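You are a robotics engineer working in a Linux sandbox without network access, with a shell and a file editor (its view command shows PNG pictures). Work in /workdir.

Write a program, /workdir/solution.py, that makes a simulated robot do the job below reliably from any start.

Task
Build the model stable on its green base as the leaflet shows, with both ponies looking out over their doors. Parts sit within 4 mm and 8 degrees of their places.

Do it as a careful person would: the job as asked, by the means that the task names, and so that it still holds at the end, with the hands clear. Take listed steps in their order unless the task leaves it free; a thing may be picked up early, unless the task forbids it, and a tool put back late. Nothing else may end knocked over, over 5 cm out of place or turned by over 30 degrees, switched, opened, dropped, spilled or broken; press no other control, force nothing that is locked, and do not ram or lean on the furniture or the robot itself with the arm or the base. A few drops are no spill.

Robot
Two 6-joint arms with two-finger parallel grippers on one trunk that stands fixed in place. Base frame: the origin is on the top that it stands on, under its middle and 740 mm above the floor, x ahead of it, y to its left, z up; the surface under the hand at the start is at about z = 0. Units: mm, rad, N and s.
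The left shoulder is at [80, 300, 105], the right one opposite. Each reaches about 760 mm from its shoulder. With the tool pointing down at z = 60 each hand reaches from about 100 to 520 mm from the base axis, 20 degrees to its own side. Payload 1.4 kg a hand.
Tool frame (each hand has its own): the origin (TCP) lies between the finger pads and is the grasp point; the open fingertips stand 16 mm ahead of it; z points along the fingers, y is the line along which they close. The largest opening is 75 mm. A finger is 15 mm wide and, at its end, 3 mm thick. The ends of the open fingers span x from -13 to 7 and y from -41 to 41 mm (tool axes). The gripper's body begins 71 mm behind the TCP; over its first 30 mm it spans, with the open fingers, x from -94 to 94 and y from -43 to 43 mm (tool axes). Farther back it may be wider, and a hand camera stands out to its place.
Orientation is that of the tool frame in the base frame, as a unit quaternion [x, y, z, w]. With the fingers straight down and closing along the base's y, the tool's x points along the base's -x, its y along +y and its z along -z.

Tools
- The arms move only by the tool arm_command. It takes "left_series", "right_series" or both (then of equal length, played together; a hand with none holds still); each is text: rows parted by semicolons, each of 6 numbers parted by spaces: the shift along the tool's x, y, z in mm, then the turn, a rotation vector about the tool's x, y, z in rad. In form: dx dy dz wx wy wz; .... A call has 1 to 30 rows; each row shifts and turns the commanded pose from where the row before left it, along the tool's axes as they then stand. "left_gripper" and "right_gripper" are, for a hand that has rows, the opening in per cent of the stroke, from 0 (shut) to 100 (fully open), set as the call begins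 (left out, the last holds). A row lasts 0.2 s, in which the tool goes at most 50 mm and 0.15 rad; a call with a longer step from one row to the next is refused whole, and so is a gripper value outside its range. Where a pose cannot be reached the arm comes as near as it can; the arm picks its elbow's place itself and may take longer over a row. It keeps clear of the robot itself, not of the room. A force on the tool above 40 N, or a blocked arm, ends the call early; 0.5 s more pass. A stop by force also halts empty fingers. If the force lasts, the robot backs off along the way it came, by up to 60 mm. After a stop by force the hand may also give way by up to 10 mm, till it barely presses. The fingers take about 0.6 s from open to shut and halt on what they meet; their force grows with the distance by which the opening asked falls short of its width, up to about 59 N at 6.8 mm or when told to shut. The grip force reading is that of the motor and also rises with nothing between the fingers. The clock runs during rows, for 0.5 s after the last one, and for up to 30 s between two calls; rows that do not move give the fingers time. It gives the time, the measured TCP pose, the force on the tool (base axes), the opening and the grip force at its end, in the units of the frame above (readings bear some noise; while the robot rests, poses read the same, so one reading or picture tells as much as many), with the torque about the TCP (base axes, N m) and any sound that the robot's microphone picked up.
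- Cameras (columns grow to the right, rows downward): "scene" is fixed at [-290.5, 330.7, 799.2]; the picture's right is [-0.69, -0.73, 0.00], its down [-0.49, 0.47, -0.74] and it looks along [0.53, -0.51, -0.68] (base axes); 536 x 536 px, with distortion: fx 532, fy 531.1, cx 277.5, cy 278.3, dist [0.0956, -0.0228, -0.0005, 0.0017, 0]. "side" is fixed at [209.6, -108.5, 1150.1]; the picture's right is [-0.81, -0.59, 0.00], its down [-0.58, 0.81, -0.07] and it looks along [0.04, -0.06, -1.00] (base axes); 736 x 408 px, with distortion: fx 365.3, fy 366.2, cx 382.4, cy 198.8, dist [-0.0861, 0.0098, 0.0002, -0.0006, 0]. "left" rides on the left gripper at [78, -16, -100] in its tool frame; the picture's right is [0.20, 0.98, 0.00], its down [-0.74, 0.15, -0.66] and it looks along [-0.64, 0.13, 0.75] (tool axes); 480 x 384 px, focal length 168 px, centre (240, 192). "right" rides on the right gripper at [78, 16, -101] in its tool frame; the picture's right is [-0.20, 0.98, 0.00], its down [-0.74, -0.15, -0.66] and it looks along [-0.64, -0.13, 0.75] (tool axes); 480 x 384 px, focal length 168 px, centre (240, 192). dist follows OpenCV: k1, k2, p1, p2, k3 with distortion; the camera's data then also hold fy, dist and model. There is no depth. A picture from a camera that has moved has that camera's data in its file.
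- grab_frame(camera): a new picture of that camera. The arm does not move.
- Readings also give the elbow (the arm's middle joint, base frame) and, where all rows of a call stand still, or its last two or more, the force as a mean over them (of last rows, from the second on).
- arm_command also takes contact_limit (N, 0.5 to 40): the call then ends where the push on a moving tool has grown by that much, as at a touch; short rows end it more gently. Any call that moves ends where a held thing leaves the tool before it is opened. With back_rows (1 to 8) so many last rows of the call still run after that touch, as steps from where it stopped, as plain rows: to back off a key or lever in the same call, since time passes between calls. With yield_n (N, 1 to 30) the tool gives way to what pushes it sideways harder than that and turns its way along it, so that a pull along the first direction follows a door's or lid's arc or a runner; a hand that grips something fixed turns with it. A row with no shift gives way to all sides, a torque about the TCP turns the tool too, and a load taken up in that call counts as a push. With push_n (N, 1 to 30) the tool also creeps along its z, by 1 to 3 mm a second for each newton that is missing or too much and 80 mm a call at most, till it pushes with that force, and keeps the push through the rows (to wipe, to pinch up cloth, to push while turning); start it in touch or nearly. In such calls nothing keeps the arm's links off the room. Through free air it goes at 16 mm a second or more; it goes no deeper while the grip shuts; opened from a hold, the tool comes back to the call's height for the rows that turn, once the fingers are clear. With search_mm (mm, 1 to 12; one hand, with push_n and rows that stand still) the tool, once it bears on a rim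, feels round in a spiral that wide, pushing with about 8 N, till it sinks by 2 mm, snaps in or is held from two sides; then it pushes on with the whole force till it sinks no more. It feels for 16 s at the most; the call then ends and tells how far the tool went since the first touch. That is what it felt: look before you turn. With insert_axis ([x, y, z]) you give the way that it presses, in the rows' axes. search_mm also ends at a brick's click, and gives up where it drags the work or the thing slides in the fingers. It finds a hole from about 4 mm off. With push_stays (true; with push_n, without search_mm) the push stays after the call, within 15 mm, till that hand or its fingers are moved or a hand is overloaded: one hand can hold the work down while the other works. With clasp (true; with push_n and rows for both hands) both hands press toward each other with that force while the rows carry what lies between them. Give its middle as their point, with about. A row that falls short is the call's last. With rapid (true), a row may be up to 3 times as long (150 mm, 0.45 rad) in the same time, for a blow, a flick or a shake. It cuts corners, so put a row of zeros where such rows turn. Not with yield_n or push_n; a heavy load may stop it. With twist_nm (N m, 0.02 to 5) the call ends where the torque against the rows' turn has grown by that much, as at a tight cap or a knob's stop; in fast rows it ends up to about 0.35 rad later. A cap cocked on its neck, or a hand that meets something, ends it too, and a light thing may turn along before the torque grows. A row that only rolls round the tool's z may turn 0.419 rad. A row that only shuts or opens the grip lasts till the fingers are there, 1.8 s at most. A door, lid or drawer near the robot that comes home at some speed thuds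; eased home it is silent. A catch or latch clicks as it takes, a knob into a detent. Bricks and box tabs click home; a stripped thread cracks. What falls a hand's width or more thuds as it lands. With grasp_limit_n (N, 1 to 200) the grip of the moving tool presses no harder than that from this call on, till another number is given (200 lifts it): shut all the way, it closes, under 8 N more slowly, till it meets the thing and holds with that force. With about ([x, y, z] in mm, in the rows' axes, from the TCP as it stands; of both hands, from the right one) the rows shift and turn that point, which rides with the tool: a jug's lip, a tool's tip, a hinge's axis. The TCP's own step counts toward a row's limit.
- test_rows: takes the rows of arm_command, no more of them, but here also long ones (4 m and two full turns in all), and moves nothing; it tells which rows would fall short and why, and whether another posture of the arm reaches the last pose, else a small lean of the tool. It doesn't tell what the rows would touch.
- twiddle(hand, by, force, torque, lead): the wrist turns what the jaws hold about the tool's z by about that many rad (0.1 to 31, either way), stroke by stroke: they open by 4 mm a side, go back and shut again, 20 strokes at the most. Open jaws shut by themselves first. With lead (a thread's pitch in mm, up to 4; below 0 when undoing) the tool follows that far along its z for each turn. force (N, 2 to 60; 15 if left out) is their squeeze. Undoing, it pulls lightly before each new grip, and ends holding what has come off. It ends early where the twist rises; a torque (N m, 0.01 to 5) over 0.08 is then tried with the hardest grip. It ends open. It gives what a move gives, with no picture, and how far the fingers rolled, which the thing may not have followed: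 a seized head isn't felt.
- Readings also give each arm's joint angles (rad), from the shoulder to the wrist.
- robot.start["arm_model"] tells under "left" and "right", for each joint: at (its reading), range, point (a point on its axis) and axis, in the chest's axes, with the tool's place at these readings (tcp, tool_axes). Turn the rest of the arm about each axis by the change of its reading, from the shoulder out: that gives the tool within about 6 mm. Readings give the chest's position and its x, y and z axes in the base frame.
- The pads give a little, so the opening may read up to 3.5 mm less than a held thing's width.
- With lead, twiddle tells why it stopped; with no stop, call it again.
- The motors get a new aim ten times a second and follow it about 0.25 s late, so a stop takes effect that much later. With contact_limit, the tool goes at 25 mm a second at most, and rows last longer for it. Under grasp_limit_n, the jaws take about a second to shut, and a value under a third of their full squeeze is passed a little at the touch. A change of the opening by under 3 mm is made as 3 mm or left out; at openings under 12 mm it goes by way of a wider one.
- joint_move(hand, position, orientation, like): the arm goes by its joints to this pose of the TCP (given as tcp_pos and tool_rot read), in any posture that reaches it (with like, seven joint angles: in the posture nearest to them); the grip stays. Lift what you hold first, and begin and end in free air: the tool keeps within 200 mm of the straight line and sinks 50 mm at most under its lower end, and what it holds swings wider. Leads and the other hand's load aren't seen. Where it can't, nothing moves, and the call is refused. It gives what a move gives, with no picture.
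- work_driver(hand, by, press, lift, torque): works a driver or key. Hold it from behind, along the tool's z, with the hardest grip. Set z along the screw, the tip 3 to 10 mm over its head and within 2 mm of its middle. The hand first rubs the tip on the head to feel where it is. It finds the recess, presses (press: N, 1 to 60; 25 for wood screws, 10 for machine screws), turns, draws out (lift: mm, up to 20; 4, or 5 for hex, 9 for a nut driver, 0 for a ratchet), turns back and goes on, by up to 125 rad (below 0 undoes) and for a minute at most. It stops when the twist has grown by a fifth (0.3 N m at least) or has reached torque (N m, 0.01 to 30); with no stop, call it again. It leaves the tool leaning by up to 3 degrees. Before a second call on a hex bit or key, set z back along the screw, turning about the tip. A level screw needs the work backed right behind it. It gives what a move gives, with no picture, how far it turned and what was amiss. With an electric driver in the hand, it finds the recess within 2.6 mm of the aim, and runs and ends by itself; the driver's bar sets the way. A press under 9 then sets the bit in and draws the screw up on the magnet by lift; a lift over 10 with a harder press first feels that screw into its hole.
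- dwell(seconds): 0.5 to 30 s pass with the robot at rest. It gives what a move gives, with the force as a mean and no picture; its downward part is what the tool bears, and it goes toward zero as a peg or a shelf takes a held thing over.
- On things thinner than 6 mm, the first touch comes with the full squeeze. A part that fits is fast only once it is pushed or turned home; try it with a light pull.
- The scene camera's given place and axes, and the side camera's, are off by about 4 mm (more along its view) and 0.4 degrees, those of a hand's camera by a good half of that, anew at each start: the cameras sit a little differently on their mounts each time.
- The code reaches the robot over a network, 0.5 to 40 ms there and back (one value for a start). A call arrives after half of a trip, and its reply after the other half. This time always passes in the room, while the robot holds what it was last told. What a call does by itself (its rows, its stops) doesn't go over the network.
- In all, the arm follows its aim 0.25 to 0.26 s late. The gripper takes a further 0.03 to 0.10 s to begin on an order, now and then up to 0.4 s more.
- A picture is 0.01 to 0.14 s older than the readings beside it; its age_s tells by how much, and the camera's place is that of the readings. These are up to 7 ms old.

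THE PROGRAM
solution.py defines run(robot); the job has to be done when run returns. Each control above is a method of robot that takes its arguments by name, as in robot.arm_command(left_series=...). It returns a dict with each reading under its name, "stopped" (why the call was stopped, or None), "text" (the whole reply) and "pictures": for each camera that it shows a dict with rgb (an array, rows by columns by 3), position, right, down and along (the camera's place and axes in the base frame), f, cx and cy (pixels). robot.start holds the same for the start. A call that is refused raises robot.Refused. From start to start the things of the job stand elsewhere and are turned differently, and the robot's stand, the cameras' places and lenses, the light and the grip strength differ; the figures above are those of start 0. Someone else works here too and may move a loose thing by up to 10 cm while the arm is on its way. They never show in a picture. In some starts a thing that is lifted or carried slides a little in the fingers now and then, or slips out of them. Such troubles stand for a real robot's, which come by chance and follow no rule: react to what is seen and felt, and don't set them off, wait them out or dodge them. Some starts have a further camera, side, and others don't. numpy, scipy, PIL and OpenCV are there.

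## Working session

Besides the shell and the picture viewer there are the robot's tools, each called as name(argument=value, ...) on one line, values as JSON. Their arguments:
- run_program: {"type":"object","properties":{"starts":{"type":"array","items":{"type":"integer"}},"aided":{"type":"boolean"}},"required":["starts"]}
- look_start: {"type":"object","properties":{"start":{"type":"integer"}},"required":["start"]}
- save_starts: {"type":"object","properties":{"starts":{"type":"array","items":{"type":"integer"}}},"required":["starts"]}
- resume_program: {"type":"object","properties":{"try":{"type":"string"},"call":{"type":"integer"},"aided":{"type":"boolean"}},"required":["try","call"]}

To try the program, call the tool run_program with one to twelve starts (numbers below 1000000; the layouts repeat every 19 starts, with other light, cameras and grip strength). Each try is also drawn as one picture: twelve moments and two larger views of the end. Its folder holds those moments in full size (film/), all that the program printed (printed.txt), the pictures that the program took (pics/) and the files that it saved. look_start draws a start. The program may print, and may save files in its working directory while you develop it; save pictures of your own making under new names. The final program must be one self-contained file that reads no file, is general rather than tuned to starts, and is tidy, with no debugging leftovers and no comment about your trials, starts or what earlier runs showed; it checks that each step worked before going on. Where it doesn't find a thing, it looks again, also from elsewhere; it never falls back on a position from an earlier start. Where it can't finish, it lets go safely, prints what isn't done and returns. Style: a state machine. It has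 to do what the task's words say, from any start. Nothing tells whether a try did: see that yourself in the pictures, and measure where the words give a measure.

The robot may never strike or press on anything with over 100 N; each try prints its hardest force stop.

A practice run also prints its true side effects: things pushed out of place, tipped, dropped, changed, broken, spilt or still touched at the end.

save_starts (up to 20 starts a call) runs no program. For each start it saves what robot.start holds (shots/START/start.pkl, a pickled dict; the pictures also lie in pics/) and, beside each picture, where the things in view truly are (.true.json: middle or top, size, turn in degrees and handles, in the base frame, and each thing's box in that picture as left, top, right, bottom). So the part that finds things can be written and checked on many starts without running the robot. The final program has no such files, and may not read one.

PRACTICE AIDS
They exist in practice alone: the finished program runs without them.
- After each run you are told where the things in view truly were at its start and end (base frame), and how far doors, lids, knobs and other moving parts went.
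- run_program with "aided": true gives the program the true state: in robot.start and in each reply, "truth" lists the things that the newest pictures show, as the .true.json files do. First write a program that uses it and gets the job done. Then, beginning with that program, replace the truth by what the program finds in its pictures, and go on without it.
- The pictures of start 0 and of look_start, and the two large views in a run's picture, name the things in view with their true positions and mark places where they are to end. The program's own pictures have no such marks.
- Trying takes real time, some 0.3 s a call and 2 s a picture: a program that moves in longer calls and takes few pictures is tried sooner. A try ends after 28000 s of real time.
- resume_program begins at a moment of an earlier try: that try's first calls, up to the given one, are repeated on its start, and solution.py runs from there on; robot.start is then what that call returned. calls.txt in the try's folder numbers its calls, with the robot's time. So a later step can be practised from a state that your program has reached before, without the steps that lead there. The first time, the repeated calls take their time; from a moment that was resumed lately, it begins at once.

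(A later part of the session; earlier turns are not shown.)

```bash
cd /workdir; cat src/30_vision.py
```

```text
# ---------------------------------------------------------------- pictures

class View:
    """One picture with its lens."""

    def __init__(self, picture):
        self.rgb = picture["rgb"].astype(np.float32)
        self.focal = picture["f"]
        self.centre = np.array([picture["cx"], picture["cy"]]) - 0.5
        self.size = np.array(self.rgb.shape[1::-1])

    def project(self, points):
        return points[..., :2] / points[..., 2:] * self.focal + self.centre

    def rays(self, pixels):
        return np.concatenate([(pixels - self.centre) / self.focal, np.ones(pixels.shape[:-1] + (1,))], -1)

    def inside(self, pixels, border=3):
        return np.all((pixels > border) & (pixels < self.size - 1 - border), -1)

    def colours(self, pixels):
        grid = pixels.reshape(len(pixels), -1, 2).astype(np.float32)
        found = cv2.remap(self.rgb, grid, None, cv2.INTER_LINEAR, borderMode=cv2.BORDER_REPLICATE)
        return found.reshape(pixels.shape[:-1] + (3,))


def tone(rgb):
    """A colour as two chroma values and a log brightness, so that shade and exposure matter little."""
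    red, green, blue = np.moveaxis(rgb + 8, -1, 0)
    total = red + green + blue
    return np.stack([4 * (red - blue) / total, 4 * (2 * green - red - blue) / total, 0.8 * np.log(total)], -1)


TONES = tone(np.array(list(PAINTS.values()), float))


class Render:
    """What a view would show of some shapes, each given with its pose in the camera's frame."""
    NEAR = 20.0

    def __init__(self, view, items):
        self.view, self.items, self.parts = view, items, []
        for index, (shape, T) in enumerate(items):
            faces = shape.faces @ T[:3, :3].T
            faces[:, 0] += T[:3, 3]
            corners = apply(T, shape.corners)
            front = np.linalg.det(faces) < -1e-3
            if corners[:, 2].max() < self.NEAR or not front.any():
                continue
            outline = view.project(corners) if corners[:, 2].min() > 1 else np.array([[-1e9, -1e9], [1e9, 1e9]])
            planes = np.linalg.inv(faces[front].transpose(0, 2, 1)).astype(np.float32)
            self.parts.append((index, outline.min(0), outline.max(0), planes, shape.three[front], shape.paints[front]))

    def cast(self, pixels):
        """The item, paint and plane (as n with n . p = 1) that is seen at each pixel; item -1 is none."""
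        rays = self.view.rays(pixels).astype(np.float32)
        nearness, planes = np.zeros(len(rays)), np.zeros((len(rays), 3))
        items, paints = np.full(len(rays), -1), np.full(len(rays), PAINT["unknown"])
        for index, low, high, faces, three, paint in self.parts:
            chosen = np.nonzero(np.all((pixels >= low) & (pixels <= high), 1))[0]
            w, a, b = (rays[chosen] @ faces[:, k].T for k in range(3))
            w[(a < 0) | (b < 0) | (a + b * three > w) | (b > w)] = 0
            face, w = w.argmax(1), w.max(1)
            nearer = w > nearness[chosen]
            chosen, face = chosen[nearer], face[nearer]
            nearness[chosen], planes[chosen] = w[nearer], faces[face, 0]
            items[chosen], paints[chosen] = index, paint[face]
        return items, paints, planes

    def edge_points(self, wanted, spacing):
        """Evenly spaced points on the edges of these items: place, picture normal, item, edge, part of the edge."""
        ends = np.concatenate([apply(self.items[k][1], self.items[k][0].edges) for k in wanted])
        counts = [len(self.items[k][0].edges) for k in wanted]
        item, number = np.repeat(wanted, counts), np.concatenate([np.arange(count) for count in counts])
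        keep = ends[:, :, 2].max(1) > self.NEAR + 1
        ends, item, number = ends[keep], item[keep], number[keep]
        way = ends[:, 1] - ends[:, 0]
        cut = np.maximum(self.NEAR - ends[:, :, 2], 0) / np.maximum(abs(way[:, 2:]), 1e-9)
        a, b = ends[:, 0] + cut[:, :1] * way, ends[:, 1] - cut[:, 1:] * way
        along = self.view.project(b) - self.view.project(a)
        length = norm(along, axis=1)
        count = np.where(length > 2.5, np.clip((length - 2) // spacing, 1, 300), 0).astype(int)
        edge = np.repeat(np.arange(len(a)), count)
        rank = np.arange(len(edge)) - np.repeat(np.cumsum(count) - count, count)
        a, b, length = a[edge], b[edge], length[edge]
        part = (1 + (length - 2) * (rank + 0.5) / count[edge]) / length
        part = part * a[:, 2] / (part * a[:, 2] + (1 - part) * b[:, 2])
        normals = along[edge][:, ::-1] * [-1, 1] / length[:, None]
        return a + part[:, None] * (b - a), normals, item[edge], number[edge], part

    def edges(self, wanted, spacing=3.0):
        """The points of these items' edges at which two different paints are seen to meet."""
        found = self.edge_points(wanted, spacing)
        keep = self.view.inside(self.view.project(found[0]))
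        points, normals, item, number, part = (values[keep] for values in found)
        pixels = self.view.project(points)
        sides = [self.cast(pixels + step * normals) for step in (-0.3, 0.3)]
        depth = np.array([np.sum(planes * points, 1) - 1 for _, _, planes in sides])
        own = np.array([items == item for items, _, _ in sides])
        paints = np.array([paint for _, paint, _ in sides])
        contrast = TONES[paints[1]] - TONES[paints[0]]
        keep = (own & (abs(depth) < 2e-4)).any(0) & (depth < 1e-3).all(0) & (norm(contrast, axis=1) > 0.3)
        keep &= (paints < ROUGH).all(0)
        for step in (-2.5, 2.5):
            keep[keep] = self.cast(pixels[keep] + step * normals[keep])[1] < ROUGH
        return Edges(self.view, *(values[keep] for values in (points, normals, contrast, item, number, part)))


class Edges:
    """Points at which a picture should show an edge, and the search for these edges."""
    STEP = 0.5

    def __init__(self, view, points, normals, contrast, item, number, part):
        self.view, self.points, self.normals, self.contrast = view, points, normals, contrast
        self.item, self.number, self.part = item, number, part
        self.offsets = self.profiles = self.strength = None

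    def slopes(self):
        """How far each point moves along its normal in the picture for a twist in the camera's frame."""
        depth = self.points[:, 2:]
        inward = -np.sum(self.normals * self.points[:, :2], 1, keepdims=True) / depth
        gradient = np.hstack([self.normals, inward]) * self.view.focal / depth
        return np.hstack([gradient, np.cross(self.points, gradient)])

    def scan(self, reach):
        """Reads the picture across each edge; strength is 1 where the colour changes as much as expected."""
        steps = np.arange(-reach - 2.5, reach + 2.6, self.STEP)
        across = self.view.project(self.points)[:, None] + steps[:, None] * self.normals[:, None]
        sideways = (self.normals[:, ::-1] * [1, -1])[:, None]
        self.profiles = sum(self.view.colours(across + k * sideways) for k in (-1, 0, 1)) / 3
        tones = tone(self.profiles)
        expected = self.contrast / np.sum(self.contrast ** 2, 1, keepdims=True)
        self.strength = np.einsum("nsk,nk->ns", tones[:, 7:-3] - tones[:, 3:-7], expected)
        self.offsets = steps[5:-5]

    def locate(self, expected, reach):
        """The offset and strength of the best edge near each expected offset."""
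        away = (self.offsets - expected[:, None]) / reach
        best = (np.minimum(self.strength, 1) + 0.1 * self.strength - 0.3 * away ** 2 - 9 * (abs(away) > 1)).argmax(1)
        rows, middle, around = np.arange(len(best))[:, None], best[:, None] + 5, np.arange(-4, 5)
        light = (self.profiles[rows, middle + np.arange(-5, 6)] / 255) ** 2.2
        rise = np.einsum("nsk,nk->ns", light[:, 2:] - light[:, :-2], light[:, 8] - light[:, 2])
        rise = np.maximum(rise - 0.5 * rise[:, 2:-2].max(1, keepdims=True), 0) + 1e-9
        return self.offsets[best] + self.STEP * (rise @ around) / rise.sum(1), self.strength[rows[:, 0], best]


# ---------------------------------------------------------------- what is known of the room

class Frame:
    """A frame whose pose in its parent's is estimated, with a shape if it is a thing."""
    size = 6

    def __init__(self, name, parent, local, shape=None):
        self.name, self.parent, self.local, self.shape = name, parent, local, shape
        self.slot = None

    @property
    def world(self):
        return self.local if self.parent is None else self.parent.world @ self.local

    def chain(self):
        return [self] + ([] if self.parent is None else self.parent.chain())

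    def motions(self):
        """Its twist in the base frame for each of its errors, which are twists in its parent's frame."""
        return np.eye(6) if self.parent is None else adjoint(self.parent.world)

    def root(self, spread):
        """The errors that go with standard deviations along its own axes."""
        return adjoint(self.local) * spread

    def correct(self, change):
        self.local = expm(np.block([[skew(change[3:]), change[:3, None]], [np.zeros(4)]])) @ self.local


class Tool(Frame):
    """A hand's true frame. Its joints read wrong by a constant, a sag and some play, and its shoulder is a little off."""
    size = 21
    PLAY = np.array([2.5, 2.0, 2.5, 2.5, 5.0, 3.0]) * 1e-3
    SPREAD = np.r_[3, 3, 3, 0.008, 0.008, 0.008, 0.045, 0.02, 0.045, np.full(6, 0.005), PLAY]
    # The constant errors turn a hand that points down in mid-reach, but hardly shift its fingertips.
    SHIFTS = np.hstack([np.eye(3), -joint_motions((-338, 0, -20), (0, 0.44, 1.29, 1.42, 0, 0))[:3], np.zeros((3, 12))])

    def __init__(self, side):
        super().__init__(side + " hand", None, np.eye(4))
        self.side, self.errors, self.angles = side, np.zeros(self.size), np.zeros(6)

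    @property
    def shoulder(self):
        return SHOULDERS[self.side] + self.SHIFTS @ self.errors

    def gains(self, angles):
        """How the errors add to the joint angles in this posture."""
        motions = joint_motions(self.shoulder, angles)
        weight = apply(forward(self.shoulder, angles), (-40, 0, -110))
        levers = -(motions[2] + motions[3] * weight[1] - motions[4] * weight[0]) / [1, 300, 300, 150, 150, 150]
        return np.hstack([np.zeros((6, 3)), np.eye(6), np.diag(levers), np.eye(6)])

    def true_angles(self, angles):
        return angles + self.gains(angles) @ self.errors

    def read_angles(self, true):
        return true - self.gains(true) @ self.errors

    def set_angles(self, angles):
        self.angles = angles
        self.local = forward(self.shoulder, self.true_angles(angles))

    def motions(self):
        motions = joint_motions(self.shoulder, self.true_angles(self.angles)) @ self.gains(self.angles)
        motions[:3] += self.SHIFTS
        return motions

    def root(self, spread):
        return np.diag(spread)

    def correct(self, change):
        self.errors = self.errors + change
        self.set_angles(self.angles)


class Estimate:
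    """A Kalman filter over all frames, fed with the edges that pictures show."""
    PIXEL_NOISE = 0.8

    def __init__(self):
        self.frames, self.covariance = [], np.zeros((0, 0))
        self.random = np.random.default_rng(0)

    def add(self, frame, spread):
        start = len(self.covariance)
        frame.slot = slice(start, start + frame.size)
        self.frames.append(frame)
        self.covariance = np.pad(self.covariance, (0, frame.size))
        self.loosen(frame, spread)
        return frame

    def loosen(self, frame, spread, own_axes=True):
        root = frame.root(spread) if own_axes else np.diag(spread)
        self.covariance[frame.slot, frame.slot] += root @ root.T

    def put(self, frame, parent, local, spread, own_axes=True):
        """Forgets what was known of a frame and gives it a new parent and pose."""
        frame.parent, frame.local = parent, local
        self.covariance[frame.slot], self.covariance[:, frame.slot] = 0, 0
        self.loosen(frame, spread, own_axes)

    def remember(self):
        return self.covariance.copy(), [{**vars(frame)} for frame in self.frames]

    def recall(self, memory):
        self.covariance = memory[0].copy()
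        for frame, state in zip(self.frames, memory[1]):
            vars(frame).update(state)

    def joints_read(self, tool, angles):
        """The play of a joint is drawn anew as far as the arm has moved."""
        moved = abs(angles - tool.angles)
        kept = np.where(moved > 5e-4, 0.8, 0.98) * np.exp(-norm(moved) / 0.3)
        play = slice(tool.slot.stop - 6, tool.slot.stop)
        self.covariance[play] *= kept[:, None]
        self.covariance[:, play] *= kept
        self.covariance[play, play] += np.diag(tool.PLAY ** 2 * (1 - kept ** 2))
        tool.errors = tool.errors * np.r_[np.ones(tool.size - 6), kept]
        tool.set_angles(angles)

    def motions(self, frame, seen_from):
        """The twist of a frame in the frame seen_from, for each of the filter's states."""
        result = np.zeros((6, len(self.covariance)))
        for sign, chain in ((1, frame.chain()), (-1, seen_from.chain())):
            for link in chain:
                result[:, link.slot] += sign * link.motions()
        return adjoint(inverse(seen_from.world)) @ result

    def spread(self, frame, seen_from):
        """The standard deviations of a frame's pose against another, along its own axes."""
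        motions = self.motions(seen_from, frame)
        return np.sqrt(np.maximum(np.diag(motions @ self.covariance @ motions.T), 0))

    def correct(self, change):
        for frame in self.frames:
            if change[frame.slot].any():
                frame.correct(change[frame.slot])

    def observe(self, view, camera, things, others):
        """Fits the things to a picture; others only hide them. Tells how much of each thing's outline was found."""
        values, vectors = np.linalg.eigh(self.covariance)
        root = vectors[:, values > 1e-12] * np.sqrt(values[values > 1e-12])
        state, information = np.zeros(root.shape[1]), np.eye(root.shape[1])
        for turn in range(3):
            edges = self.expected_edges(view, camera, things, others)
            if len(edges.item) < 5:
                break
            effect = self.effect(edges, camera, things) @ root
            reach = np.clip(np.ceil(3 * np.percentile(norm(effect, axis=1), 80)), 3, 24) if turn == 0 else 5 - turn
            edges.scan(reach + 2)
            step = self.search(edges, effect) if turn == 0 else np.zeros(len(state))
            step, information = self.refine(edges, effect, state, step, (4.0, 2.5, 2.0)[turn])
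            self.correct(root @ step)
            state += step
        self.covariance = root @ np.linalg.solve(information, root.T)
        return self.support(view, camera, things, others)

    @staticmethod
    def expected_edges(view, camera, things, others):
        back = inverse(camera.world)
        render = Render(view, [(thing.shape, back @ thing.world) for thing in things + others])
        return render.edges(list(range(len(things))))

    def effect(self, edges, camera, things):
        """How far each edge point moves in the picture for each of the filter's states."""
        slopes, effect = edges.slopes(), np.zeros((len(edges.item), len(self.covariance)))
        for k in np.unique(edges.item):
            effect[edges.item == k] = slopes[edges.item == k] @ self.motions(things[k], camera)
        return effect

    def search(self, edges, effect):
        """Tries many likely states at once and narrows in on the one that meets the most edges."""
        values, vectors = np.linalg.eigh(effect.T @ effect)
        vectors = vectors[:, values > 100][:, -14:]
        shifts = (effect @ vectors / edges.STEP).astype(np.float32)
        gain = np.clip(edges.strength, 0, 0.8).astype(np.float32)
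        rows, middle = np.arange(len(gain)) * gain.shape[1], gain.shape[1] // 2
        best = np.zeros((1, vectors.shape[1]))
        for width in (1.2, 0.6, 0.4, 0.25, 0.15, 0.1, 0.05):
            moved = self.random.normal(size=(400, best.shape[1])) * (self.random.random((400, best.shape[1])) < 0.6)
            tries = np.vstack([best, best[self.random.integers(len(best), size=400)] + width * moved])
            blur = 0.5 + 0.3 * width * np.median(norm(shifts, axis=1))
            smooth = cv2.GaussianBlur(gain, (2 * int(2 * blur) + 1, 1), blur).ravel()
            where = np.clip(tries.astype(np.float32) @ shifts.T + (middle + 0.5), 0, 2 * middle).astype(np.int32)
            score = 0.5 * smooth[rows + where].sum(1) - 0.5 * np.sum(tries ** 2, 1)
            best = tries[np.argsort(-score)[:8]]
        return vectors @ best[0]

    def refine(self, edges, effect, state, step, reach):
        """Robust least squares on the edges' offsets."""
        for width in (reach / 2, reach / 4, 0.45):
            offsets, strength = edges.locate(effect @ step, reach)
            for _ in range(2):
                miss = (offsets - effect @ step) / width
                weights = np.clip(4 * strength - 0.6, 0, 1) / (1 + miss ** 2) ** 1.5 / self.PIXEL_NOISE ** 2
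                information = effect.T @ (weights[:, None] * effect) + np.eye(len(state))
                step = np.linalg.solve(information, effect.T @ (weights * offsets) - state)
        return step, information

    def support(self, view, camera, things, others):
        """For each thing, how many edge points should show and how many of them do."""
        edges = self.expected_edges(view, camera, things, others)
        found = np.zeros(len(edges.item), bool)
        if len(found):
            edges.scan(2)
            offsets, strength = edges.locate(np.zeros(len(found)), 1.5)
            found = (abs(offsets) < 1.0) & (strength > 0.25)
        return {thing: (np.sum(edges.item == k), np.sum(found[edges.item == k])) for k, thing in enumerate(things)}
```

```bash
cd /workdir; cat src/45_parts.py src/50_arm.py src/60_room.py
```

```text
# ---------------------------------------------------------------- the kinds of parts and how they may be held

class Grip:
    """A way to hold a part: the tool's pose in the part's frame, the width between the pads, and how poor it is."""

    def __init__(self, point, yaw, tilt, width, cost=0.0, outward=0.0):
        self.pose = shift(*point) @ rot_z(yaw * DEG) @ shift(outward) @ rot_y(np.pi - tilt * DEG)
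        self.width, self.cost = width, cost + ((tilt - 12) / 35) ** 2


class Kind:
    """What parts of one kind share. They look the same after a turn of 2 pi / turns; the open fingers leave them
    some room on each side. The foot is half the length and width of what goes into a seat."""

    def __init__(self, name, shape, grips=(), foot=(0, 0), turns=1, room=10.0, force=50.0):
        self.name, self.shape, self.grips, self.foot = name, shape, grips, np.array(foot, float)
        self.turns, self.room, self.force = turns, room, force


def panel_grips(heights):
    return [Grip((0, 0, z), yaw, tilt, 5, cost + abs(outward + 4) / 25, outward) for z, cost in heights
            for yaw in (0, 180) for tilt in (0, 10, 17, 24, 30, 36) for outward in (-34, -28, -16, -4, 8, 20, 26)]


def post_grips():
    return [Grip((0, 0, z), yaw, tilt, 18, (z - 76) / 40) for z in (76, 88, 100) for yaw in (0, 90, 180, 270)
            for tilt in (0, 10, 20, 30, 38, 46, 54)]


def pony_grips():
    return [Grip((-4, 0, 47), yaw, tilt, 16) for yaw in (0, 180) for tilt in (-10, 0, 10, 20, 30, 40)]


def trough_grips():
    return [Grip((0, 0, 26), yaw, tilt, width, width / 50) for yaw, width in ((0, 22), (90, 50), (180, 22), (270, 50))
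            for tilt in (0, 10, 20, 30)]


def roof_grips():
    return [Grip((0, 0, z), yaw, tilt, 26, z - 63) for yaw, z in ((0, 63), (90, 65), (180, 63), (270, 65))
            for tilt in (0, 10, 20, 28, 36, 44)]


def vane_grips():
    return [Grip((0, 0, 48), yaw, tilt, 6, outward=-3) for yaw in (0, 180) for tilt in (0, 10, 20, 28, 36, 44, 52)]


def base_grips():
    """One fingertip in a socket, the other at the base's edge."""
    spans = [(x, -68.2, 57.6, abs(x) / 100) for x in (-110, 0, 110)] + [(0, 93.2, 7.6, 2)]
    return [Grip((x, y, 25.5), yaw, 20, width, cost, -5.5) for x, y, width, cost in spans for yaw in (0, 180)]


WALL_GRIPS = panel_grips([(57, 0), (70, 0.6), (84, 1.5)])
BASE = Kind("base", base_shape(), base_grips(), room=6.5)
POST = Kind("post", post_shape(), post_grips(), (9, 9), 4, room=7)
WALL = Kind("wall", wall_shape(), WALL_GRIPS, (PANEL_HALF, 0), 2, room=6)
DIVIDER = Kind("divider", divider_shape(), WALL_GRIPS, (PANEL_HALF, 0), 2, room=6)
DOOR = Kind("door", door_shape(), panel_grips([(48, 0), (55, 0.4), (61, 1)]), (PANEL_HALF, 0), 2, room=6)
ROOF = Kind("roof", roof_shape(), roof_grips(), (120, 65), 2, room=8)
TROUGH = Kind("trough", trough_shape(), trough_grips(), (25, 11), 2, force=30)
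PONIES = [Kind(coat + " pony", pony_shape(coat + " coat"), pony_grips(), (29, 14), force=30) for coat in ("brown", "grey")]
VANE = Kind("vane", vane_shape(), vane_grips(), room=8)
LEAFLET, POST_RACK = Kind("leaflet", leaflet_shape()), Kind("post rack", post_rack_shape())
PANEL_RACK = Kind("panel rack", panel_rack_shape())


class Thing(Frame):
    """A thing of the job. It stands in a seat, or else on the table, or it is in a hand."""

    def __init__(self, kind, seat=None):
        super().__init__(kind.name, seat and seat.parent, seat.local if seat else np.eye(4), kind.shape)
        self.kind, self.seat = kind, seat


class Seat:
    """A place for a part, as its pose on a parent (or the table). It sinks so deep into a hole, or else into the
    grooves of the posts that stand in two other seats."""

    def __init__(self, kind, parent, local, depth, between=()):
        self.kind, self.parent, self.local, self.depth, self.between = kind, parent, local, depth, between

    @property
    def world(self):
        return self.local if self.parent is None else self.parent.world @ self.local


def stable_seats(base):
    """The places of all parts on the base, step by step as the leaflet shows them."""
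    groove, sunk, middle = POST_HEIGHT - SOCKET_DEPTH, BASE_TOP - RECESS_DEPTH, STALLS[0][1]
    posts = [Seat(POST, base, shift(x, y, BASE_TOP - SOCKET_DEPTH), SOCKET_DEPTH) for x, y in SOCKETS]

    def panels(kind, *pairs):
        return [Seat(kind, base, span(*(np.r_[SOCKETS[k], BASE_TOP] for k in pair)), groove, [posts[k] for k in pair])
                for pair in pairs]

    return [[Seat(TROUGH, base, shift(*TROUGH_PLACE, sunk), RECESS_DEPTH)],
            [Seat(kind, base, flat(x, y, -np.pi / 2, sunk), RECESS_DEPTH) for kind, (x, y) in zip(PONIES, STALLS)],
            posts, panels(DIVIDER, (4, 1)), panels(WALL, (0, 1), (1, 2), (3, 0), (5, 2)), panels(DOOR, (3, 4), (4, 5)),
            [Seat(ROOF, base, shift(0, middle, 114), 8)],
            [Seat(VANE, base, shift(0, middle, 172), 14)]]
# ---------------------------------------------------------------- driving an arm

class Trouble(Exception):
    """A step did not work out."""


FULL_OPENING = 75.0
RELEASE = 4.0  # How far each finger opens to let go.


def read_pose(reply, side):
    return pose(Rotation.from_quat(reply[side + "_tool_rot"]).as_matrix(), reply[side + "_tcp_pos"])


def read_angles(reply, side):
    angles, sign = reply[side + "_joint angles"], -SIDES[side]
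    return np.array([sign * angles[0], angles[1], angles[3], angles[4], sign * (angles[5] - np.pi / 2), sign * angles[6]])


class Arm:
    """One arm with its gripper and camera. Goals are true poses; it allows for the readings' errors and for friction."""
    STICK = 0.002
    STIFFNESS = np.array([80, 80, 80, 10, 10, 10]) * 1e3

    def __init__(self, room, side, reply):
        self.room, self.side, estimate = room, side, room.estimate
        self.tool = estimate.add(Tool(side), Tool.SPREAD)
        self.camera = estimate.add(Frame("camera", self.tool, camera_mount(side)), (2, 2, 3, 0.005, 0.005, 0.005))
        self.fingers = [estimate.add(Frame("finger", self.tool, np.eye(4), finger_shape(sign)), np.zeros(6))
                        for sign in (1, -1)]
        self.rest = self.station(200, 200, 15, 60)
        self.limbs = self.parked_limbs = self.limbs_at(solve(self.tool.shoulder, self.rest))
        self.friction, self.bias = np.array([5.0, 7.0, 6.0, 9.0, 9.0, 8.0]) * 1e-3, np.zeros(6)
        self.commanded, self.command = read_pose(reply, side), read_angles(reply, side)
        self.opening, self.held, self.held_width = FULL_OPENING, None, 0.0
        self.read(reply)

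    def read(self, reply):
        self.room.estimate.joints_read(self.tool, read_angles(reply, self.side))
        self.opening = reply[self.side + "_opening"]
        width = self.opening if self.held is None else max(self.opening, self.held_width)
        for finger, sign in zip(self.fingers, (1, -1)):
            finger.local = shift(y=sign * width / 2)
        self.limbs = self.limbs_at(self.posture)

    def limbs_at(self, posture):
        frames = links(self.tool.shoulder, posture)
        return [Frame("limb", None, frames[k], shape) for k, shape in LIMBS.items()]

    @property
    def posture(self):
        return self.tool.true_angles(self.tool.angles)

    def balls(self, loaded=True):
        """The balls that ride with the tool."""
        balls = hand_balls(self.side, self.opening)
        if self.held is not None and loaded:
            balls = np.vstack([balls, moved_balls(self.held.local, outline_balls(self.held.shape))])
        return balls

    def send(self, commands, **options):
        """Commands these joint angles, one row each (more where a step is too long)."""
        poses = [forward(SHOULDERS[self.side], q) for q in commands]
        poses = [T for A, B in zip([self.commanded] + poses, poses) for T in line(A, B, 48, 0.145)]
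        for first in range(0, len(poses), 30):
            batch = poses[first:first + 30]
            rows = [untwist(inverse(A) @ B) for A, B in zip([self.commanded] + batch, batch)]
            series = ";".join(" ".join(f"{value:.6f}" for value in row) for row in rows)
            reply = self.room.call("arm_command", **{self.side + "_series": series}, **options)
            self.commanded = batch[-1]
            if reply["stopped"] or "out of reach" in reply["text"]:
                self.commanded, self.command = read_pose(reply, self.side), self.tool.angles
                return reply
        self.command = commands[-1]
        return reply

    def follow(self, postures, free=True, **options):
        """Moves through these true postures, leading each joint by its friction. Free moves teach that friction."""
        reached, command = self.tool.angles.copy(), self.command.copy()
        direction, commands = np.zeros(6), []
        for posture in postures:
            goal = self.tool.read_angles(posture)
            moves = abs(goal - reached) > self.STICK
            direction[moves], reached[moves] = np.sign(goal - reached)[moves], goal[moves]
            command = np.where(direction == 0, command, reached + self.bias + direction * self.friction)
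            commands.append(np.clip(command, JOINT_LOW + 0.005, JOINT_HIGH - 0.005))
        reply = self.send(commands, **options)
        if free and not reply["stopped"]:
            short = np.clip(reached - self.tool.angles, -0.012, 0.012) * abs(direction)
            self.bias = np.clip(self.bias + 0.35 * short, -0.03, 0.03)
            self.friction = np.clip(self.friction + 0.12 * short * direction, 0.002, 0.025)
        return reply

    def postures(self, poses):
        postures = [solve(self.tool.shoulder, T) for T in poses]
        if any(q is None for q in postures):
            raise Trouble(f"the {self.side} hand cannot reach that")
        return postures

    def slide(self, *goals, step=12.0, start=None, **options):
        """Moves in straight lines through these poses, by this many mm a row; from start, to keep up a push."""
        corners = [self.tool.world if start is None else start, *goals]
        poses = [T for A, B in itertools.pairwise(corners) for T in line(A, B, step, step / 200)]
        return self.follow(self.postures(poses), **options)

    def pressing(self, T, point, force):
        """The goal to give so that the hand, if it is stopped at a pose, presses with a force at a point."""
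        q = self.postures([T])[0]
        torques = np.r_[force, np.cross(point, force)] @ joint_motions(self.tool.shoulder, q)
        return forward(self.tool.shoulder, np.clip(q + torques / self.STIFFNESS, JOINT_LOW + 0.01, JOINT_HIGH - 0.01))

    def relax(self):
        """Takes the strain off whatever the hand is touching."""
        self.send([self.tool.angles + self.bias])

    def withdraw(self):
        """Leaves a tight spot in a straight line."""
        space, hand = self.room.space(self, self.held), self.balls()
        there = way_out(self.tool.shoulder, self.tool.world, hand, space)
        if there is not None and apart(there, self.tool.world)[0] > 1:
            self.slide(there, step=8)

    def travel(self, goal):
        """Moves to a pose by a way that keeps clear of everything."""
        self.withdraw()
        space, hand = self.room.space(self, self.held), self.balls()
        way = None
        for margin in (30.0, 20.0, 12.0):
            way = way or find_way(self.posture, self.postures([goal])[0],
                                  lambda q: space.gap(arm_balls(self.tool.shoulder, q, hand)), self.room.estimate.random, margin)
        if way is None:
            raise Trouble(f"the {self.side} hand finds no way")
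        lengths = np.r_[0, np.cumsum(joint_distance(np.array(way[1:]), np.array(way[:-1])) + 1e-6)]
        gone, postures = 0.0, []
        while gone < lengths[-1]:
            q = np.array([np.interp(gone, lengths, column) for column in np.transpose(way)])
            postures.append(q)
            gone += np.clip(min(0.7 * space.gap(arm_balls(self.tool.shoulder, q, hand)), 10 + 0.6 * gone,
                                10 + 0.4 * (lengths[-1] - gone)), 8, 45)
        self.follow(postures[1:] + [way[-1]])

    def grip(self, width, **options):
        """Sets the fingers to this opening, or shuts them."""
        return self.send([self.command] * 3, **{self.side + "_gripper": 100 * width / FULL_OPENING}, **options)

    def look(self, subject=None, doubt=0.0):
        """Takes a picture and fits what is known to it."""
        return self.room.observe(self.room.shoot(self, subject, doubt))

    def station(self, reach, height, tilt, bearing):
        """A pose of the hand at a bearing from its shoulder, in degrees outward."""
        return (shift(*SHOULDERS[self.side][:2]) @ rot_z(bearing * DEG * SIDES[self.side]) @ shift(reach, 0, height)
                @ rot_y(np.pi - tilt * DEG))

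    def park(self):
        if apart(self.rest, self.tool.world)[0] > 30:
            self.travel(self.rest)

    def viewpoints(self, point):
        """Poses well above the parts from which the camera has a good view of a point, the best first."""
        way, found = point - self.tool.shoulder, []
        space, hand = self.room.space(self, self.held), self.balls()
        for turn, tilt, height, back in itertools.product((0, -0.5, 0.5), (0, 12, 24, 36, 48), (160, 190, 230, 280),
                                                          (-30, 0, 30, 60, 100, 150, 220)):
            T = flat(*point[:2], np.arctan2(way[1], way[0]) + turn, height) @ shift(-back) @ rot_y(np.pi - tilt * DEG)
            q, seen = solve(self.tool.shoulder, T, 0.08), apply(inverse(T @ self.camera.local), point)
            if q is not None and seen[2] > 50:
                found.append((norm(seen) / 100 + ((seen[1] / seen[2] + 0.35) / 0.4) ** 2 + abs(turn), T, q))
        for _, T, q in sorted(found, key=lambda entry: entry[0]):
            if space.gap(arm_balls(self.tool.shoulder, q, hand)) > 25:
                yield T
# ---------------------------------------------------------------- the room

class Shot:
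    """A picture with the readings of its moment, and the loose thing that it is about, if any."""

    def __init__(self, arm, view, reply, subject=None):
        self.arm, self.view, self.reply, self.subject, self.fitted = arm, view, reply, subject, False

    def evidence(self):
        return colour_evidence(self.view)


class Room:
    """The robot, the kit and what is known of where they are."""
    ON_TABLE = np.array([1, 1, 0, 0, 0, 0.012])
    SIGHT = 650.0

    def __init__(self, robot):
        self.robot, self.reply, self.estimate = robot, robot.start, Estimate()
        self.arms = [Arm(self, side, robot.start) for side in SIDES]
        self.table = Frame("table", None, np.eye(4), Shape().box((-100, -1500, -20), (700, 1500, 0), "table").done())
        self.trunk = Frame("trunk", None, np.eye(4), trunk_shape())
        self.base, self.leaflet, self.roof, self.trough = map(Thing, (BASE, LEAFLET, ROOF, TROUGH))
        self.post_rack, self.panel_rack, *self.ponies = map(Thing, (POST_RACK, PANEL_RACK, *PONIES))
        depth = RACK_TOP - RACK_FLOOR
        self.rack_seats = [Seat(POST, self.post_rack, shift(x, 0, RACK_FLOOR), depth) for x in POST_HOLES]
        self.rack_seats += [Seat(VANE, self.post_rack, flat(VANE_HOLE, 0, np.pi / 2, RACK_FLOOR), depth)]
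        self.rack_seats += [Seat(kind, self.panel_rack, shift(0, y, RACK_FLOOR), depth)
                            for kind, y in zip([WALL] * 4 + [DIVIDER] + [DOOR] * 2, PANEL_SLOTS)]
        self.loose = [self.base, self.panel_rack, self.roof, self.post_rack, self.leaflet, self.trough, *self.ponies]
        self.things = self.loose + [Thing(seat.kind, seat) for seat in self.rack_seats]
        self.steps = stable_seats(self.base)
        for thing in self.things:
            self.estimate.add(thing, np.zeros(6) if thing in self.loose else (0.4, 0.4, 0, 0.005, 0.001, 0.005))
        self.lost = set(self.loose)

    def call(self, control, **arguments):
        reply = getattr(self.robot, control)(**arguments)
        if control != "grab_frame":
            self.reply = reply
            self.read(reply)
        return reply

    def read(self, reply):
        for arm in self.arms:
            arm.read(reply)

    def known(self):
        return [thing for thing in self.things if self.lost.isdisjoint(thing.chain())]

    def family(self, thing):
        """A thing with all that stands on it."""
        return [other for other in self.things if thing in other.chain()]

    def stand(self, thing, world, doubt):
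        """Takes a thing to stand on the table below this pose, give or take so many mm."""
        self.estimate.put(thing, None, flat(*world[:2, 3], heading(world)), doubt * self.ON_TABLE)

    def occupant(self, seat):
        return next((thing for thing in self.things if thing.seat is seat), None)

    def nearest_arm(self, frame):
        return min(self.arms, key=lambda arm: norm(arm.tool.shoulder - frame.world[:3, 3]))

    def robot_parts(self, arm):
        """What of the robot may be in this arm's way or sight."""
        return [self.trunk] + [limb for other in self.arms if other is not arm for limb in other.limbs]

    def space(self, arm, *without, alone=False, table=True):
        """What an arm has to keep clear of; if alone, with the other arm parked."""
        frames = [self.trunk] + [thing for thing in self.known() if thing not in without]
        solids = [(frame.world @ T, half) for frame in frames for T, half in frame.shape.solids]
        for other in self.arms:
            if arm and other is not arm:
                solids += [(limb.world @ T, half + (35 if alone else 10))
                           for limb in (other.parked_limbs if alone else other.limbs) for T, half in limb.shape.solids]
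        return Space(solids + [TABLE_SOLID] * table)

    def shoot(self, arm, subject=None, doubt=0.0):
        """Takes a picture; its subject may have been nudged by so many mm since the last one."""
        if subject:
            subject = subject.chain()[-1]
            self.estimate.loosen(subject, doubt * self.ON_TABLE)
        return Shot(arm, View(self.call("grab_frame", camera=arm.side)["pictures"][arm.side]), self.reply, subject)

    def observe(self, shot):
        """Fits all that is known to a picture. Tells for each thing how much outline should show and how much does."""
        arm = shot.arm
        self.read(shot.reply)
        near = [thing for thing in self.known() if apart(thing.world, arm.camera.world)[0] < self.SIGHT]
        others, before = [self.table, arm.limbs[-1]] + self.robot_parts(arm), self.estimate.remember()
        if shot.subject in (self.base, self.post_rack, self.panel_rack):
            others += [thing for thing in near if thing.chain()[-1] not in (shot.subject, arm.tool)]
            near = [thing for thing in near if thing not in others]
        support = self.estimate.observe(shot.view, arm.camera, near + arm.fingers, others)
        expected, found = np.sum([(0, 0)] + [support[thing] for thing in near], 0)
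        misfits = [thing for thing in near if support[thing][1] < 0.45 * support[thing][0]]
        shot.fitted = found > 20 + 0.4 * expected
        if not shot.fitted:
            self.estimate.recall(before)
        elif sum(support[thing][1] for thing in misfits) > 5:
            self.estimate.recall(before)
            self.estimate.observe(shot.view, arm.camera, [thing for thing in near if thing not in misfits] + arm.fingers,
                                  others + misfits)
        return support

    def refit(self, shot, thing, spread, own_axes=True):
        """Fits a picture both as if a thing had stayed and as if it had shifted, and keeps what it bears out.
        Tells the share of the thing's outline that is found."""
        def share():
            support = self.observe(shot)
            expected, found = np.sum([support.get(member, (0, 0)) for member in self.family(thing)], 0)
            return shot.fitted * found / (expected + 5)

        before = self.estimate.remember()
        stayed, after = share(), self.estimate.remember()
        self.estimate.recall(before)
        self.estimate.loosen(thing, spread, own_axes)
        shifted = share()
        self.note("refit", thing, stayed, shifted)
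        if shifted < stayed + 0.08:
            self.estimate.recall(after)
        return max(stayed, shifted)

    def searches(self, thing, shots):
        """A search for a lost thing, with all that stands on it, in each picture."""
        random, searches = self.estimate.random, {}
        looks = Looks([(member.shape, inverse(thing.world) @ member.world) for member in self.family(thing)],
                      shots[0].view, random)
        for shot in shots:
            self.read(shot.reply)
            arm, back = shot.arm, inverse(shot.arm.camera.world)
            known = self.known() + arm.fingers + [arm.limbs[-1]] + self.robot_parts(arm)
            unexplained = over_table(shot.view, arm.camera.world)
            unexplained &= ~covered(shot.view, [(frame.shape, back @ frame.world) for frame in known])
            searches[shot] = Search(shot.view, arm.camera.world, shot.evidence * unexplained, looks, random)
        return searches

    def try_place(self, thing, place, searches):
        """Fits a thing to its best pictures from a first guess. Tells how well they bear it out, and what is then known."""
        before, outline, colour = self.estimate.remember(), np.zeros(2), 0.0
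        self.stand(thing, flat(*place), 10)
        scores = {shot: search.scores(place[None])[0] for shot, search in searches.items()}
        for shot in sorted(scores, key=scores.get, reverse=True)[:3]:
            if scores[shot] > 0.1 * max(scores.values()):
                support = self.observe(shot)
                outline += np.sum([support.get(member, (0, 0)) for member in self.family(thing)], 0)
        for shot, search in searches.items():
            self.read(shot.reply)
            colour += search.score(self.family(thing), shot.arm.camera.world)
        place, after = np.array([*thing.world[:2, 3], heading(thing.world)]), self.estimate.remember()
        merit = np.clip(outline[1] / (outline[0] + 10) - 0.25, 0, 0.2 if thing in self.ponies else 1) * colour
        self.estimate.recall(before)
        return merit, place, after

    def find(self, thing, shots):
        """Seeks a lost thing in these pictures by its colours, and takes the place at which its outline fits best."""
        searches = self.searches(thing, shots)
        guesses = np.vstack([best_places([search], search.guesses(2000), 3) for search in searches.values()])[:, 1:]
        guesses = np.vstack([guesses, guesses + (0, 0, np.pi)])
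        if thing is self.leaflet:
            guesses = guesses[np.cos(guesses[:, 2]) > 0.5]
        places = best_places(list(searches.values()), guesses, 6)
        places = places[places[:, 0] > 0.3 * places[:, 0].max(initial=0), 1:]
        self.lost.remove(thing)
        trials = [self.try_place(thing, place, searches) for place in places[:4]]
        if trials:
            trials.append(self.try_place(thing, max(trials, key=lambda trial: trial[0])[1] + (0, 0, np.pi), searches))
        merit, _, memory = max(trials, key=lambda trial: trial[0], default=(0, None, None))
        if merit > 0:
            self.estimate.recall(memory)
        else:
            self.lost.add(thing)
        self.read(self.reply)
        return merit > 0
```

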